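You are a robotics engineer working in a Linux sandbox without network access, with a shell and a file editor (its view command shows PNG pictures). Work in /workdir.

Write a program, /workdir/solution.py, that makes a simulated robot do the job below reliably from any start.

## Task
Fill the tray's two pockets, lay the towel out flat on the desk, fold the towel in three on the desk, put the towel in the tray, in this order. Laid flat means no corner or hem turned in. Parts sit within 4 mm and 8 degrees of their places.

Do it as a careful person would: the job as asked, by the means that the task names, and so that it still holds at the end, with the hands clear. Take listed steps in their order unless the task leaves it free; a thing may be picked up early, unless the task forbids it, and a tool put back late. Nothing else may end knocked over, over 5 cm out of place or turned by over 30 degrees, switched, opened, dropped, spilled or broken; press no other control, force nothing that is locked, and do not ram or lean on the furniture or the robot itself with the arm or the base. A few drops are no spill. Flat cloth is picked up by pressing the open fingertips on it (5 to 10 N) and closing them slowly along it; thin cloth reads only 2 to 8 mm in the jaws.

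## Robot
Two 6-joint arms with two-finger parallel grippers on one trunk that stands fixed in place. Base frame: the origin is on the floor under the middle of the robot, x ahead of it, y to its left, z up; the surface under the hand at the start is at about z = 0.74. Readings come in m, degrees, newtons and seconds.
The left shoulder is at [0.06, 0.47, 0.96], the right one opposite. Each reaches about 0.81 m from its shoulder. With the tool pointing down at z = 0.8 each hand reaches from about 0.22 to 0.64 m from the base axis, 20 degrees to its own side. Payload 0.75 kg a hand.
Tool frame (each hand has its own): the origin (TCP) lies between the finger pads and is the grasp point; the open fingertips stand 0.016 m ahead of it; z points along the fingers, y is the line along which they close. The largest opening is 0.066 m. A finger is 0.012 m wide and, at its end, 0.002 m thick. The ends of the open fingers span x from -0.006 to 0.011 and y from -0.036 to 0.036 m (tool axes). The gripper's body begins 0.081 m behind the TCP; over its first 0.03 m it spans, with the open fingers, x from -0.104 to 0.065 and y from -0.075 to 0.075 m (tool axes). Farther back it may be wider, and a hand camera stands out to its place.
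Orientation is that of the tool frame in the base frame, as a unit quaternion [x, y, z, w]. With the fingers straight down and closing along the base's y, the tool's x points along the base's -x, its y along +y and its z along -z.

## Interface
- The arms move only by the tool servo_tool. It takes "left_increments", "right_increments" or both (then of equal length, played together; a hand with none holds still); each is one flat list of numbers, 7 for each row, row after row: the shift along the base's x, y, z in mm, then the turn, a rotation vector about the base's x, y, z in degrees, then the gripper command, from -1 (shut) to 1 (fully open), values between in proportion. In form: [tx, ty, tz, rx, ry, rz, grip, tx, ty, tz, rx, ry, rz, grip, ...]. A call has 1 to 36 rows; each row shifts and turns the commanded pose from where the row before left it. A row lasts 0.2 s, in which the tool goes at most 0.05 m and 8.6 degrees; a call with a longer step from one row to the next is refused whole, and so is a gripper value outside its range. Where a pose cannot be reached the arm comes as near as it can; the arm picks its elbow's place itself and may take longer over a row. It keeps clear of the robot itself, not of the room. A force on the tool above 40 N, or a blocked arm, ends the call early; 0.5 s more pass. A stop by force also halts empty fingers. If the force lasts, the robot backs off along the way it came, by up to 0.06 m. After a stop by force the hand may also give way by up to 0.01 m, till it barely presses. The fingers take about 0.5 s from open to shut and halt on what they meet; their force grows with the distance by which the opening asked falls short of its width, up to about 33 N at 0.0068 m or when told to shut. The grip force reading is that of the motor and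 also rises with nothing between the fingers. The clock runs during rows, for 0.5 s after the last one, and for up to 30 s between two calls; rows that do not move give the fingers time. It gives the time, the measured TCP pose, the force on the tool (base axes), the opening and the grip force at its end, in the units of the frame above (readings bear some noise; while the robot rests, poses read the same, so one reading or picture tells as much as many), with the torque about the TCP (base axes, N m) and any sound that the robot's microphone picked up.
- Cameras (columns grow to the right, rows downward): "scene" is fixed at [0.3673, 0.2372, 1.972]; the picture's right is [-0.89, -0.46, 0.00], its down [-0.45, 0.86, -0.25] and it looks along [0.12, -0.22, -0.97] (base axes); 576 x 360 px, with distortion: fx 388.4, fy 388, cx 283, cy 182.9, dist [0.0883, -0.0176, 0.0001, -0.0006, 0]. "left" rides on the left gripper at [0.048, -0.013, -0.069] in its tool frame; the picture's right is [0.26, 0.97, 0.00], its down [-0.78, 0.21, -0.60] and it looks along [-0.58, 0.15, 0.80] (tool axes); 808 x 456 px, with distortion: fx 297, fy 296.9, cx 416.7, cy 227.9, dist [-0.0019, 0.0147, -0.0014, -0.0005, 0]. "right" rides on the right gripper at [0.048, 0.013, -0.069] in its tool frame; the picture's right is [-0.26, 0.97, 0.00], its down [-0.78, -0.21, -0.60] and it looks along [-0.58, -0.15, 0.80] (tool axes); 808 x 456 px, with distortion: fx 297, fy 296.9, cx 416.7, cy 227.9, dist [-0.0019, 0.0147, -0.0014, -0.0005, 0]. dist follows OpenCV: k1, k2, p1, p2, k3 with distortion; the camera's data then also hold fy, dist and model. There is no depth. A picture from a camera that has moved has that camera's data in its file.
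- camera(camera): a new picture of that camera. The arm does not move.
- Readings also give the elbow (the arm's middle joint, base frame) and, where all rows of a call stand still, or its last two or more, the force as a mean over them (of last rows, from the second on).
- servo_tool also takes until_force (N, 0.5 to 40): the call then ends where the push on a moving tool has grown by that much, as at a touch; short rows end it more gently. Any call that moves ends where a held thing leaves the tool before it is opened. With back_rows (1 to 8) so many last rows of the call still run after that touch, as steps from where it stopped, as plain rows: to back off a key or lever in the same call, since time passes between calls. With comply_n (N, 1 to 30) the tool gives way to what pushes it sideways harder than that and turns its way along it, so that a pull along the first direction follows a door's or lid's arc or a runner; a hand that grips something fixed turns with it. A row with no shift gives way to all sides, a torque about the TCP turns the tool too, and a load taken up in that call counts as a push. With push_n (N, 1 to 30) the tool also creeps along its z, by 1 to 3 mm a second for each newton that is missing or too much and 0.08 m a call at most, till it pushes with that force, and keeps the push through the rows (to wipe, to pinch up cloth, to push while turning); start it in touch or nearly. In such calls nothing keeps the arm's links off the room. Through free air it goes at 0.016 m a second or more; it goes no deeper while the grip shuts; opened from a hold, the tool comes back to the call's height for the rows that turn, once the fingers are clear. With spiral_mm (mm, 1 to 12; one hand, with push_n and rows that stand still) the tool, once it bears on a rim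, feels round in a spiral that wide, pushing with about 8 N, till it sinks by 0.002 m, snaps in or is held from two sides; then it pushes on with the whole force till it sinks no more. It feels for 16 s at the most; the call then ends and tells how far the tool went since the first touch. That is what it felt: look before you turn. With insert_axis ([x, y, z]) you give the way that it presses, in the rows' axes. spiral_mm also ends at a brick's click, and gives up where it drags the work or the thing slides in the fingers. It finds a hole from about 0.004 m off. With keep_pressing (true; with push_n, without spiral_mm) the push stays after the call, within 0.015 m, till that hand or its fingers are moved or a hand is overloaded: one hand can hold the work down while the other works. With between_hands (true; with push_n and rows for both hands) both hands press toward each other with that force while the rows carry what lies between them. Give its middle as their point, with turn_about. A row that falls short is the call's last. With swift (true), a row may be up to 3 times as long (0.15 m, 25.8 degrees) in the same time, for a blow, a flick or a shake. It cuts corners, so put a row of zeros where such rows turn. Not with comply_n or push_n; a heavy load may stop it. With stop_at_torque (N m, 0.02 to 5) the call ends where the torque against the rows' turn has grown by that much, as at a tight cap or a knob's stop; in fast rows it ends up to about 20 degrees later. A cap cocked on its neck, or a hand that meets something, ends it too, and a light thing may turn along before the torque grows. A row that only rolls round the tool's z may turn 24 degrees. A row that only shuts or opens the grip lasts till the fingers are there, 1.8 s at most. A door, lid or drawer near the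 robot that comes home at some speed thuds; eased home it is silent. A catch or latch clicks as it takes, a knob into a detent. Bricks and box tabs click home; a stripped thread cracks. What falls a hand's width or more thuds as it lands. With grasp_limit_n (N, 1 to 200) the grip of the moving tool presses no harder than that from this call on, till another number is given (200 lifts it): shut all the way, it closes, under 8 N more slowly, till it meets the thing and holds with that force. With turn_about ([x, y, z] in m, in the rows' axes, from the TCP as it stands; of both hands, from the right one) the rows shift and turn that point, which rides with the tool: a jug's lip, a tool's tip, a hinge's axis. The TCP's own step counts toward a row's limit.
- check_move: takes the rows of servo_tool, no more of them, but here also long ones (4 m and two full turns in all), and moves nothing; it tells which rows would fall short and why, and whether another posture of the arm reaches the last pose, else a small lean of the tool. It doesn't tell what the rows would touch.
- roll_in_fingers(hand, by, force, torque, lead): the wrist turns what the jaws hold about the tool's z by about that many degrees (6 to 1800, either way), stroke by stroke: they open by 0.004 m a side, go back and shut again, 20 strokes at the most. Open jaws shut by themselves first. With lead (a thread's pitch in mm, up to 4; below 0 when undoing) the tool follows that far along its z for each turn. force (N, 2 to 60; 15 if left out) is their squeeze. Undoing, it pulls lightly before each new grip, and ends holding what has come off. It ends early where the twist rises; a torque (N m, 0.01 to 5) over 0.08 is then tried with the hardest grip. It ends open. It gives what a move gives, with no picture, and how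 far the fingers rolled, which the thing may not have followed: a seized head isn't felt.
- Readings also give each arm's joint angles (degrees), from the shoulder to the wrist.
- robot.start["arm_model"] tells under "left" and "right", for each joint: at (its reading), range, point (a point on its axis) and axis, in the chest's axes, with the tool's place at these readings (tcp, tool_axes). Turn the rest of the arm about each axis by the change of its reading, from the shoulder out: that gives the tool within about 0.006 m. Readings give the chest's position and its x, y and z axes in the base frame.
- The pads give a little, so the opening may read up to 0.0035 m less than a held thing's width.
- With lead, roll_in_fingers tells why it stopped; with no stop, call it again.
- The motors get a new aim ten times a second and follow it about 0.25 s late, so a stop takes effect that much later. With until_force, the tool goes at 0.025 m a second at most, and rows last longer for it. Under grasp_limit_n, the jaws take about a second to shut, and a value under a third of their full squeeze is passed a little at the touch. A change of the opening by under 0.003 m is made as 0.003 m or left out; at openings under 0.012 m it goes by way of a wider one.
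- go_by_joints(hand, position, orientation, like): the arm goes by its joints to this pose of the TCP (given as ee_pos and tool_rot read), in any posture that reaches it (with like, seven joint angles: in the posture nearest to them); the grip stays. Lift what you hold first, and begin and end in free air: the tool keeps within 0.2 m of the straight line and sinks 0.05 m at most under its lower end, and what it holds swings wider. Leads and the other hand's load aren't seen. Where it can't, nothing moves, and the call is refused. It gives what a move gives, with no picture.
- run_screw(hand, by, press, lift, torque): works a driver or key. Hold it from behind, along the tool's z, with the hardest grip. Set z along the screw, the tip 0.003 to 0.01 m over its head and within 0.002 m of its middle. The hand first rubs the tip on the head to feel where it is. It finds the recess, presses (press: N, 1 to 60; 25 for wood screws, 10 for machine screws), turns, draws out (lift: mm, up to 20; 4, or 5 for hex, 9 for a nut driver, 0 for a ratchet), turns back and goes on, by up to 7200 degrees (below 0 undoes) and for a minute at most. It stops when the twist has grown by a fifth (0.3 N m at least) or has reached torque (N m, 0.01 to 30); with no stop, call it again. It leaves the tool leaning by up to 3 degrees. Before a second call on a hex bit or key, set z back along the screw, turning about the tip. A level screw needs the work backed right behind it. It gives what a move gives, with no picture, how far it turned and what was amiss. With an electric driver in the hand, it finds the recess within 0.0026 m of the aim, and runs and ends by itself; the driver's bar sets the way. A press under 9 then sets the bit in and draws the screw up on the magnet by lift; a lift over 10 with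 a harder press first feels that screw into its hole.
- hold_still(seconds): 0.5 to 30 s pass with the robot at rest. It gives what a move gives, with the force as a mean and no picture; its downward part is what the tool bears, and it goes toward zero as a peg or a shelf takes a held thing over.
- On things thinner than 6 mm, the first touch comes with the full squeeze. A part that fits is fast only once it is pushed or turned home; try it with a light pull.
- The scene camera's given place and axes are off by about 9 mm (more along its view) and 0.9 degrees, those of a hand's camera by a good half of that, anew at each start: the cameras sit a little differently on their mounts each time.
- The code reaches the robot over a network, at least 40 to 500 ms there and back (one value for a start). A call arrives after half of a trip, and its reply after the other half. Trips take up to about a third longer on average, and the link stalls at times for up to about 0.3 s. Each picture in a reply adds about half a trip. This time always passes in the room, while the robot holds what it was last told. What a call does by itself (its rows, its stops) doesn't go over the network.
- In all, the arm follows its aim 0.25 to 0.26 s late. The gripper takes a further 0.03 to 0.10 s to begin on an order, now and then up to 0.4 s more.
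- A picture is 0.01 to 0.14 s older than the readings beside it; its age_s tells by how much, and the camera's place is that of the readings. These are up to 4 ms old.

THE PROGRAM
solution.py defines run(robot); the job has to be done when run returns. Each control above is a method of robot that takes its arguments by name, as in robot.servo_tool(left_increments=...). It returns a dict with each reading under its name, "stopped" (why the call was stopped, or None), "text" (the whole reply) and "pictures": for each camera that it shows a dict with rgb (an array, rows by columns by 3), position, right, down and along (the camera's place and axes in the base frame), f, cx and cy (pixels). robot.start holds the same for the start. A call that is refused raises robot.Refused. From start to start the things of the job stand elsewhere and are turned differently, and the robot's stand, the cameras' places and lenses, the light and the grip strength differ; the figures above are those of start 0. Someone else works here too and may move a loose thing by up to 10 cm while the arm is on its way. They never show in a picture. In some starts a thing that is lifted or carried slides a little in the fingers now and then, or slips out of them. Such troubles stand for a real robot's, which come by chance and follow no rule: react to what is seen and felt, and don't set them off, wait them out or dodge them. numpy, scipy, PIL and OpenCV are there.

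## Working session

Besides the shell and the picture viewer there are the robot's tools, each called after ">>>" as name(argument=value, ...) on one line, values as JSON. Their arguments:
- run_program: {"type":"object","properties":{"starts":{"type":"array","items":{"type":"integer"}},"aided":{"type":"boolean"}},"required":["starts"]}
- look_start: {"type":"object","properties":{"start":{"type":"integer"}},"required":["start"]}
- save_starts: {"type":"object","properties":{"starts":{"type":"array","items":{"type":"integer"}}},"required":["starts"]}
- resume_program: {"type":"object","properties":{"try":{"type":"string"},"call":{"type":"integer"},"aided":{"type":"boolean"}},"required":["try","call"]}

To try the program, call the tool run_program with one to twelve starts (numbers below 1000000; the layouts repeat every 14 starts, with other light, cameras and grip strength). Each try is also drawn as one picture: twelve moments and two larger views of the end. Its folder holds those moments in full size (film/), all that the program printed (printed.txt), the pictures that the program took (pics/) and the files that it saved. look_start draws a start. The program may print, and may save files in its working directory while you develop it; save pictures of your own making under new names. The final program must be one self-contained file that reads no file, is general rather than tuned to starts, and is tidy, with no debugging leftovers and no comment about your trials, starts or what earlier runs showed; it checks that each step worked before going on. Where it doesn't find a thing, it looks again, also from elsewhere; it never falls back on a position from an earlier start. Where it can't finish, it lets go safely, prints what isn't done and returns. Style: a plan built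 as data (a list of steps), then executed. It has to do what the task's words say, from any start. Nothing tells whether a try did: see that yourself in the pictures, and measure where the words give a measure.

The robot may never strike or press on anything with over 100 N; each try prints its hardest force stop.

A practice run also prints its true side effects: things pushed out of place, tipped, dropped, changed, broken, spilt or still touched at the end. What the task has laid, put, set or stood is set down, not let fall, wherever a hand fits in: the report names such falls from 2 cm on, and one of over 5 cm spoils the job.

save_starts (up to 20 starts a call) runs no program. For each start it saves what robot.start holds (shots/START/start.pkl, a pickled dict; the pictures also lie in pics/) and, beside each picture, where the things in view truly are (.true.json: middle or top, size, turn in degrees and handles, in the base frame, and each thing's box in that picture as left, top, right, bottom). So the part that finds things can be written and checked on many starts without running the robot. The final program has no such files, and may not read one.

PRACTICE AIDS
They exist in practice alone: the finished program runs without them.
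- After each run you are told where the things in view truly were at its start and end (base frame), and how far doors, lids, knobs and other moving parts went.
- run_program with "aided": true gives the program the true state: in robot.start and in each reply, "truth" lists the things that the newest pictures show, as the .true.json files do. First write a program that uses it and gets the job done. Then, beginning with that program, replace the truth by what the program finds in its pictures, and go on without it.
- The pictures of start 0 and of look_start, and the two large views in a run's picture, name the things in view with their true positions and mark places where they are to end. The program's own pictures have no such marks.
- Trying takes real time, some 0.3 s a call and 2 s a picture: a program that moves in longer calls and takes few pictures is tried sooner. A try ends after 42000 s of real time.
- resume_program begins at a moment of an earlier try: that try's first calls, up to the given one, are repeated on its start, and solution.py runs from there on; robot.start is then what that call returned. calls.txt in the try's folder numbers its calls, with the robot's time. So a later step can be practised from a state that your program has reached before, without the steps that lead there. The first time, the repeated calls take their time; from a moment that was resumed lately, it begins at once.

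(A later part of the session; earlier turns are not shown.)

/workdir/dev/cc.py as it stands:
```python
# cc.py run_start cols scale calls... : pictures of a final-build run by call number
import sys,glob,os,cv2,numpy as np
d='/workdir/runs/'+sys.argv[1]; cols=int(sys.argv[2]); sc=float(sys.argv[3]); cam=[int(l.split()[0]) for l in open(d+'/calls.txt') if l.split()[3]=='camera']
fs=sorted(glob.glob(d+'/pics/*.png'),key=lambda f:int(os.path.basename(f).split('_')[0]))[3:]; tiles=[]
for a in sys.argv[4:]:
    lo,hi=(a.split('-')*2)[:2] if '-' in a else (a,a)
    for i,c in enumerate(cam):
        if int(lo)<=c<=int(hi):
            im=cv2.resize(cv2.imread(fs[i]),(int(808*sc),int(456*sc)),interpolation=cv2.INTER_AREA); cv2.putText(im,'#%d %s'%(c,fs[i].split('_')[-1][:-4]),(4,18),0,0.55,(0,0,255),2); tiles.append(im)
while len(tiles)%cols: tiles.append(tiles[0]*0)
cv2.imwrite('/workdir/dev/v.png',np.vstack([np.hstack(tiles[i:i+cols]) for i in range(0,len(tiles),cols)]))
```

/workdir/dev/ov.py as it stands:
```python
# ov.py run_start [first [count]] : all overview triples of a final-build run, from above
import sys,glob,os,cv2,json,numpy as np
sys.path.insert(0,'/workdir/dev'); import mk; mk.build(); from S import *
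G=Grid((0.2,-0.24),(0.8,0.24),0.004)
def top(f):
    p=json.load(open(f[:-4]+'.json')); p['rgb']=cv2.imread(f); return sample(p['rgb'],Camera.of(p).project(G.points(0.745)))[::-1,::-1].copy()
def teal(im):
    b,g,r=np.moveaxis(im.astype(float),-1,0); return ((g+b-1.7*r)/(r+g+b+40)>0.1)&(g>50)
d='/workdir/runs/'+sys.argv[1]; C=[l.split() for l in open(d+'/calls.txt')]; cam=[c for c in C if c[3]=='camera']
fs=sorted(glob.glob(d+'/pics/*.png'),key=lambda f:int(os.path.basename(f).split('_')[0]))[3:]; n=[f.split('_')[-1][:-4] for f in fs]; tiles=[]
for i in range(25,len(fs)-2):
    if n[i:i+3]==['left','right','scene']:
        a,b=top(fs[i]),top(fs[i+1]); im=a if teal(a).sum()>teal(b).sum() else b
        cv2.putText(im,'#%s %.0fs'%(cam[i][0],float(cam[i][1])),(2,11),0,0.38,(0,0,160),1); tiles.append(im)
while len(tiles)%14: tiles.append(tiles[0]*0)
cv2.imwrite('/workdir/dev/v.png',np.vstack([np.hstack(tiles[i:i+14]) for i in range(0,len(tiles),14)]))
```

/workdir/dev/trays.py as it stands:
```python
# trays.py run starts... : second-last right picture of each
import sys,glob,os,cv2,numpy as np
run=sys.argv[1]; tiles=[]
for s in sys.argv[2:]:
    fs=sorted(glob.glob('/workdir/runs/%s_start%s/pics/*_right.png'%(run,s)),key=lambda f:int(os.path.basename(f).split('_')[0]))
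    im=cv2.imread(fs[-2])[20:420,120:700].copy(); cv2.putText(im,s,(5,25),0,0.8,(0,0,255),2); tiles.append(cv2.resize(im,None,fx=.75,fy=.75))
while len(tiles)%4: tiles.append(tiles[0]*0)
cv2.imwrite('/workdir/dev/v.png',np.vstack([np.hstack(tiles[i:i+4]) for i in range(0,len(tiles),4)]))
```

```bash
cd /workdir && cmp solution.py dev/final_045.py && python3 dev/stages.py 046 5003 7777 12345 23456 34567 45678 && cp dev/v.png dev/v1.png && python3 dev/stages.py 046 98765 111111 246802 369121 555555 777777 && cp dev/v.png dev/v2.png && python3 dev/trays.py 046 5003 7777 12345 23456 34567 45678 98765 111111 246802 369121 555555 777777 && cp dev/v.png dev/v3.png
```

```text
(no output)
```

View /workdir/dev/v1.png

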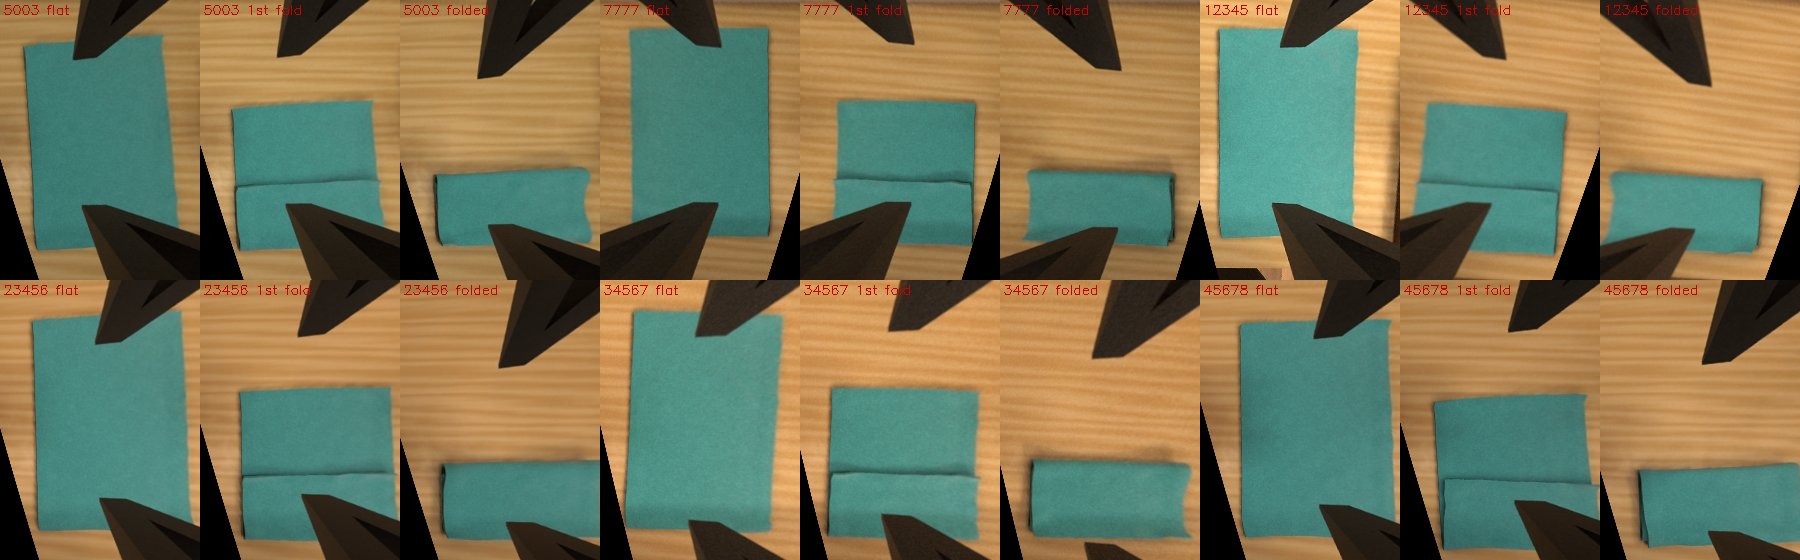

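View /workdir/dev/v2.png

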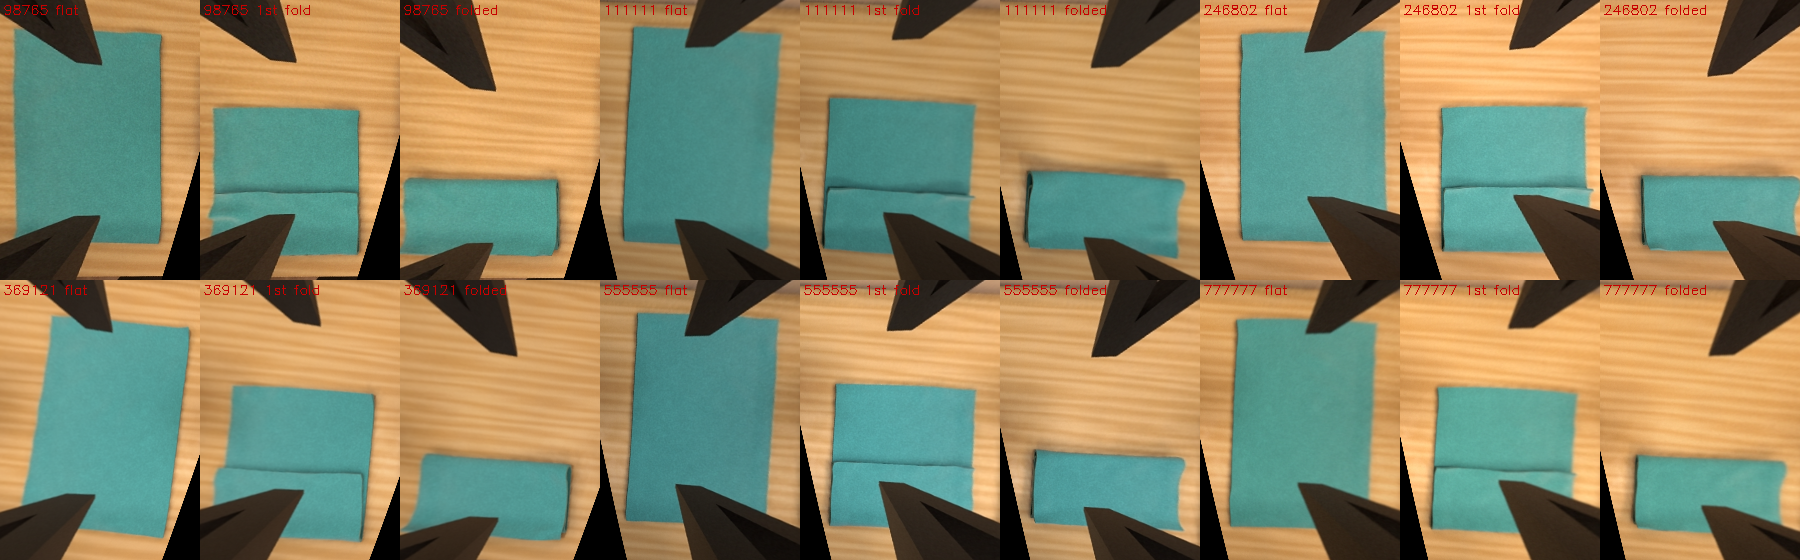

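View /workdir/dev/v3.png

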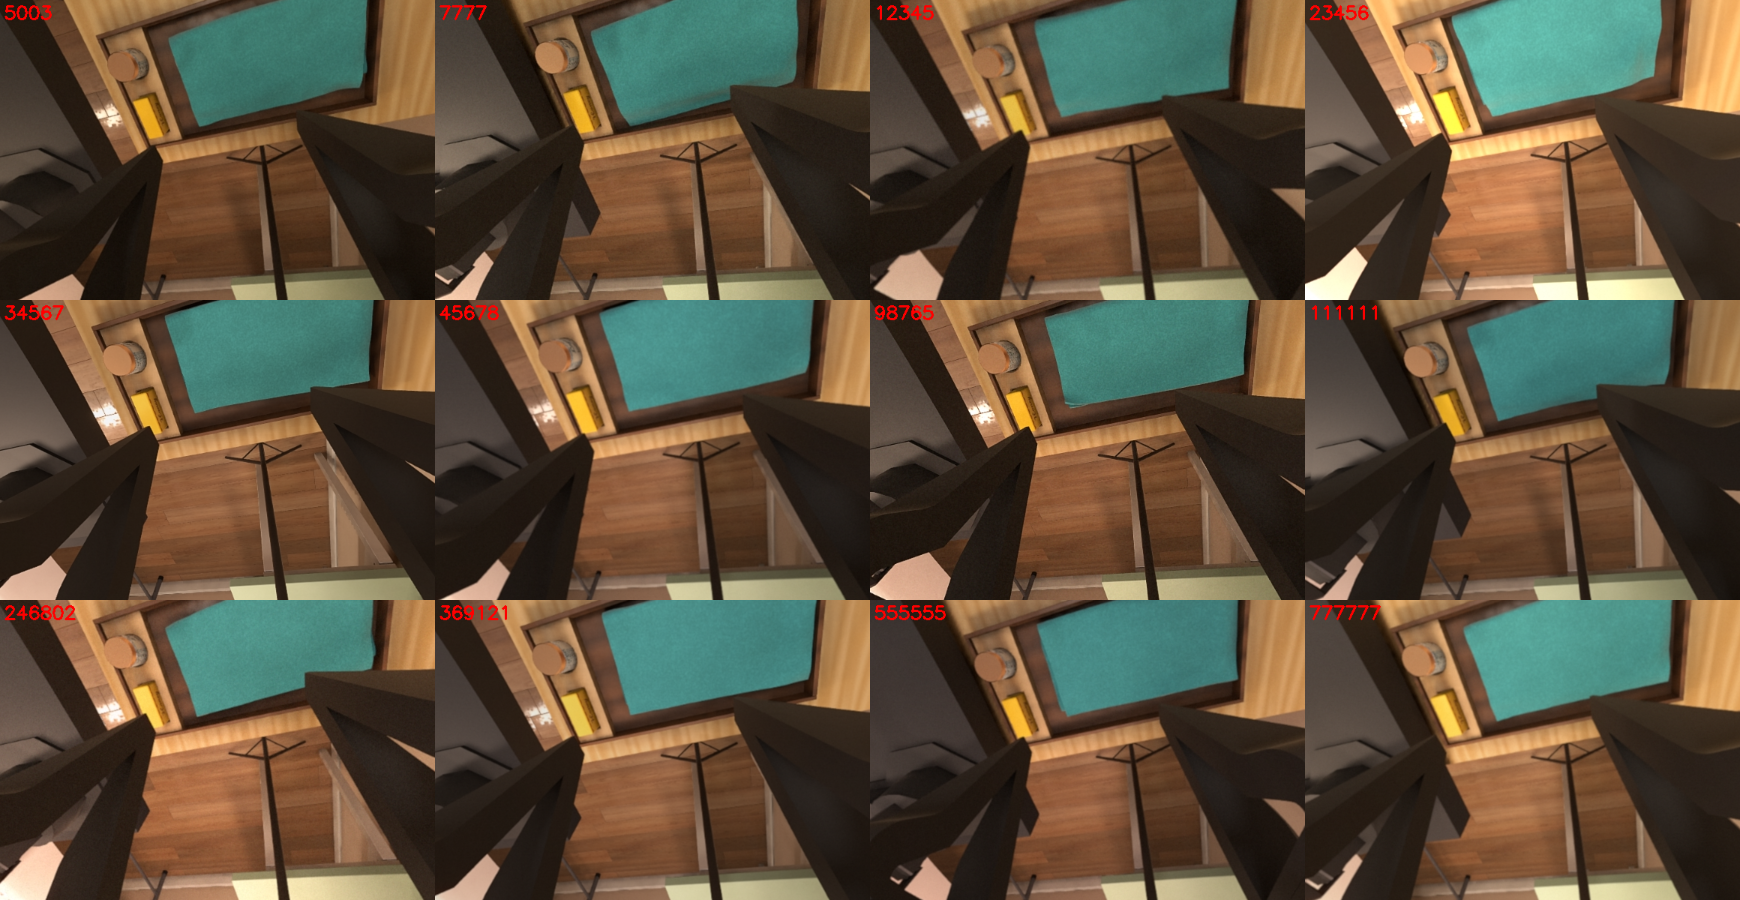

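```bash
cd /workdir && python3 dev/cc.py 046_start12345 4 0.55 70-125 && cp dev/v.png dev/v1.png; python3 dev/ov.py 046_start12345 && cp dev/v.png dev/v2.png
```

```text
(no output)
```

View /workdir/dev/v1.png

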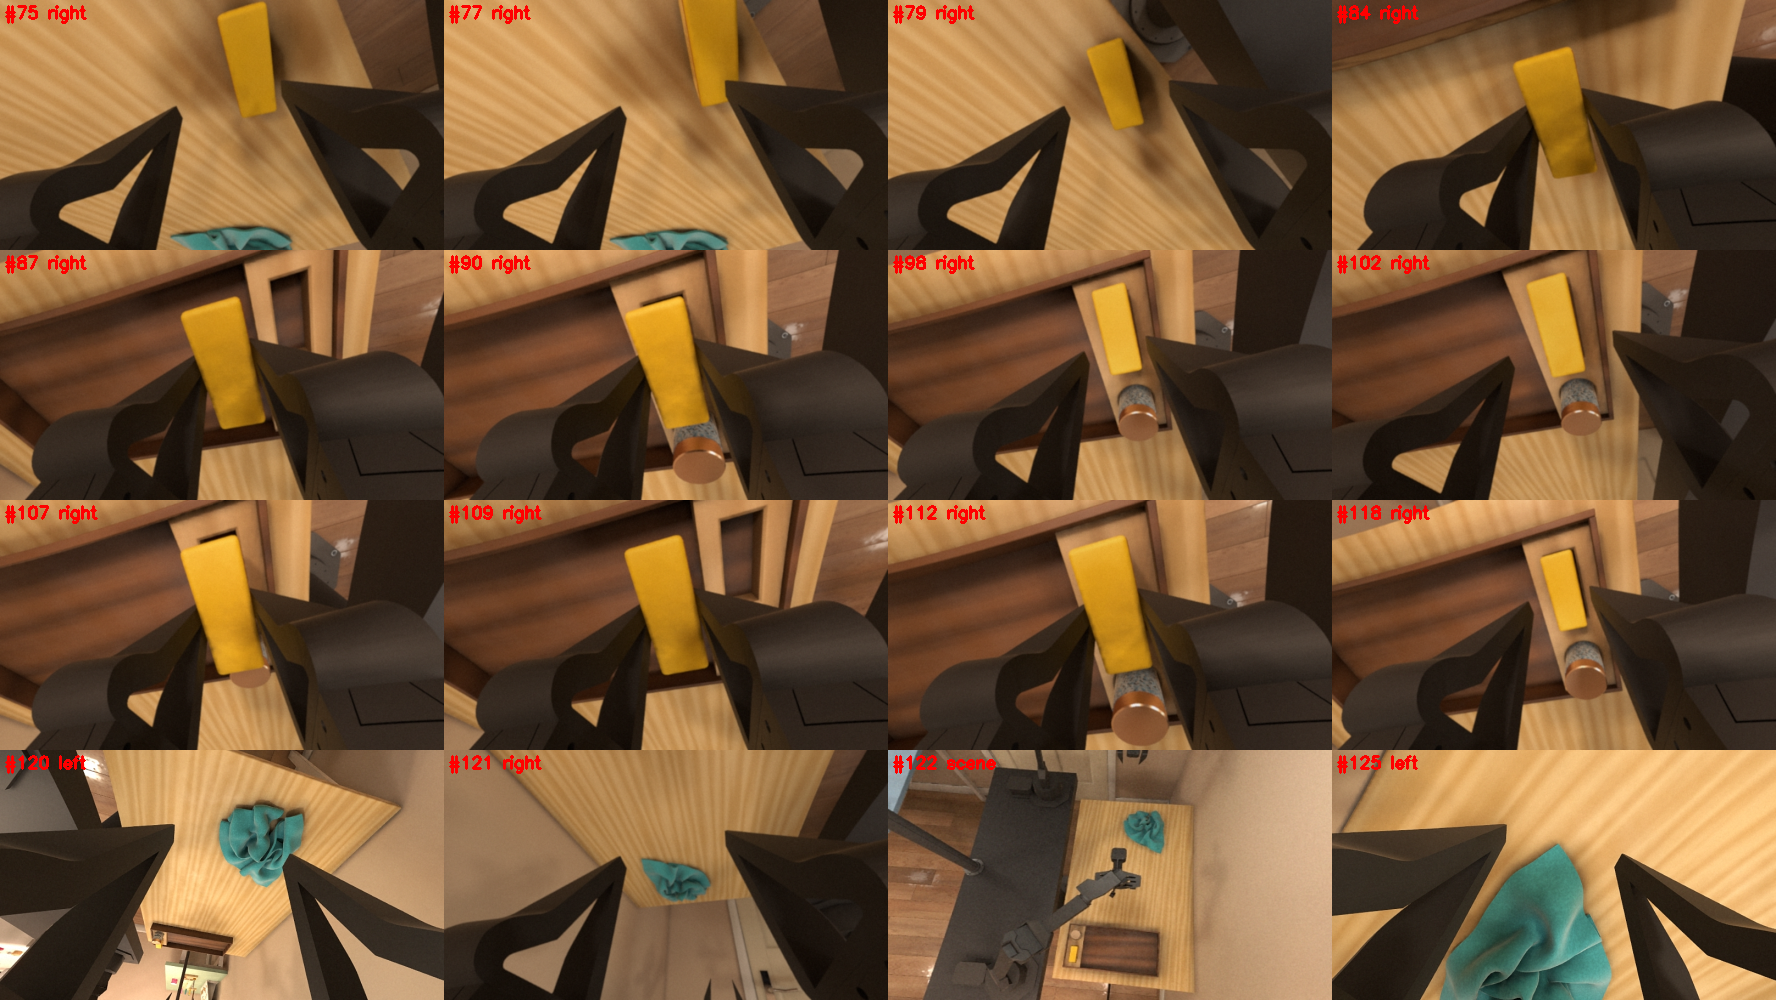

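View /workdir/dev/v2.png

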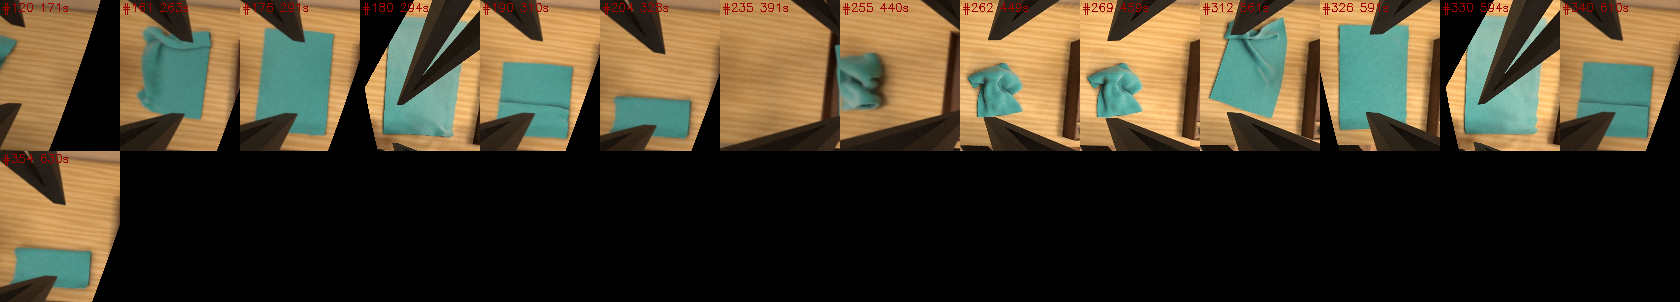

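```bash
cd /workdir && python3 dev/cc.py 046_start12345 3 0.7 208-227; cmp solution.py runs/046_start5003/solution.py && echo same-as-run; python3 dev/unused.py; grep -nE "truth|open\(|pickle|imwrite|imread|TODO|debug" solution.py; grep -nE "^import|^from|print\(" solution.py; sed -n 1,16p solution.py; echo; for r in 045 046; do for d in runs/${r}_start*; do echo "$(basename $d) $(grep -c '^Could' $d/printed.txt) $(grep -cE 'take a corner|flat|neighbouring|opposite' $d/printed.txt)"; done; done | awk '{n++; if($2>0)a++; if($3>0)b++} END{print n" tries, "a" with a retry, "b" with a towel-opening retry"}'; cat runs/04[56]_start*/printed.txt | sort | uniq -c | sort -rn
```

```text
same-as-run
longest line 129 comments []
7:from collections import Counter
8:from dataclasses import dataclass
9:from itertools import product
11:import cv2
12:import numpy as np
13:from scipy import ndimage, optimize
14:from scipy.spatial.transform import Rotation
2193:            print(f'Could not {step.aim}: {trouble}.')
2197:                print('Not done:', '; '.join(step.aim for step in PLAN[number - step.back:]))
2201:    print('Done.')
"""Packs the gift tray: soap and jar into their pockets, then the towel, laid flat and folded in three.

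Lengths are in metres and angles in degrees. A hand's pose is the six numbers
(x, y, z, yaw, lean_x, lean_y): the tool hangs straight down, is turned by yaw about the
vertical, and then leans so that its fingers point toward (lean_x, lean_y).
"""
from collections import Counter
from dataclasses import dataclass
from itertools import product

import cv2
import numpy as np
from scipy import ndimage, optimize
from scipy.spatial.transform import Rotation

HANDS = ('left', 'right')

24 tries, 11 with a retry, 10 with a towel-opening retry
     24 Done.
      8 Could not take a corner of the towel: the towel hangs too short for that.
      5 Could not lay the towel flat: the towel offers no hold where one is needed.
      5 Could not lay the towel flat: the towel does not lie flat.
      2 Could not see that the towel is folded in three: the folds are askew.
      2 Could not lay the towel into the tray: the towel does not lie neatly within the tray.
      1 Could not take a neighbouring corner: the towel offers no hold where one is needed.
      1 Could not fill the second pocket: the soap does not sit in its pocket.
      1 Could not bring the first of jar and soap to the right hand: the jar is not the way up that it seemed.
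```

View /workdir/dev/v.png

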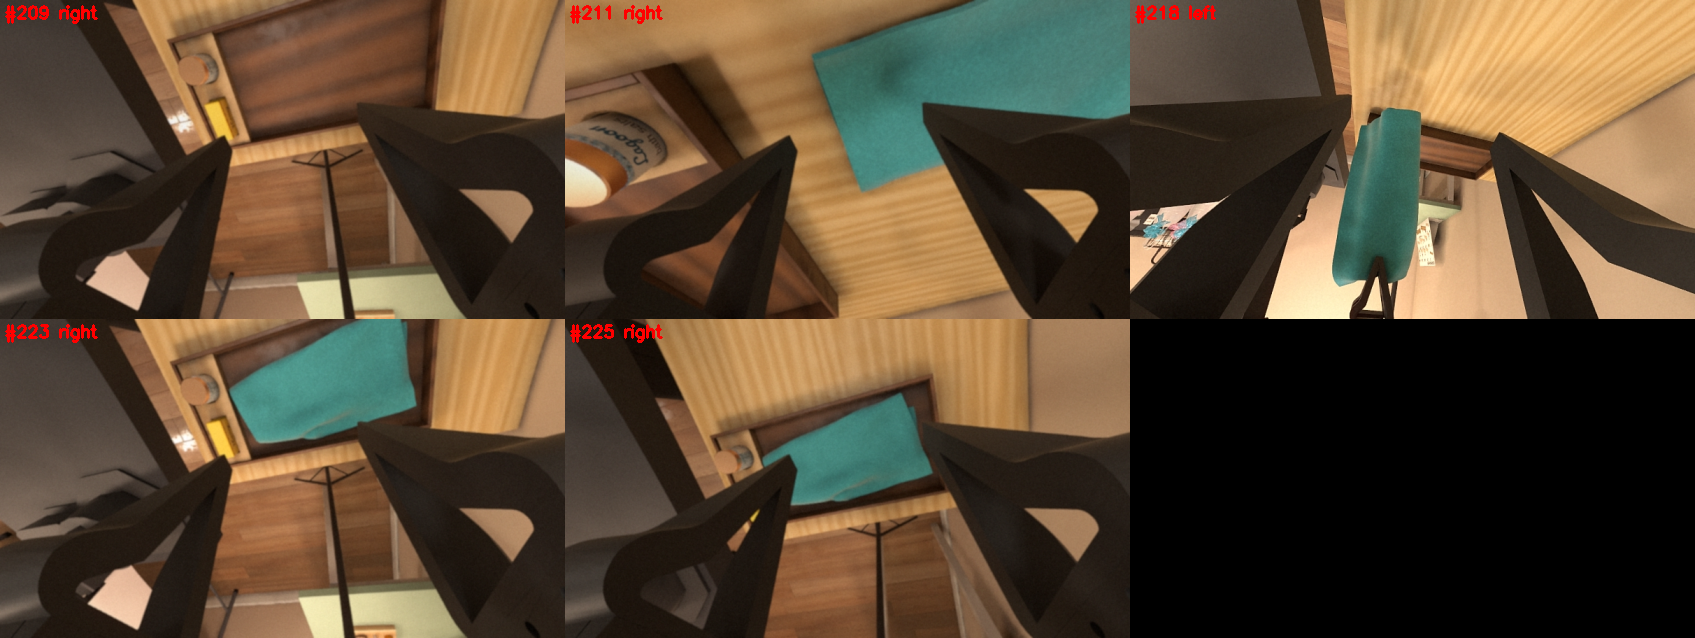

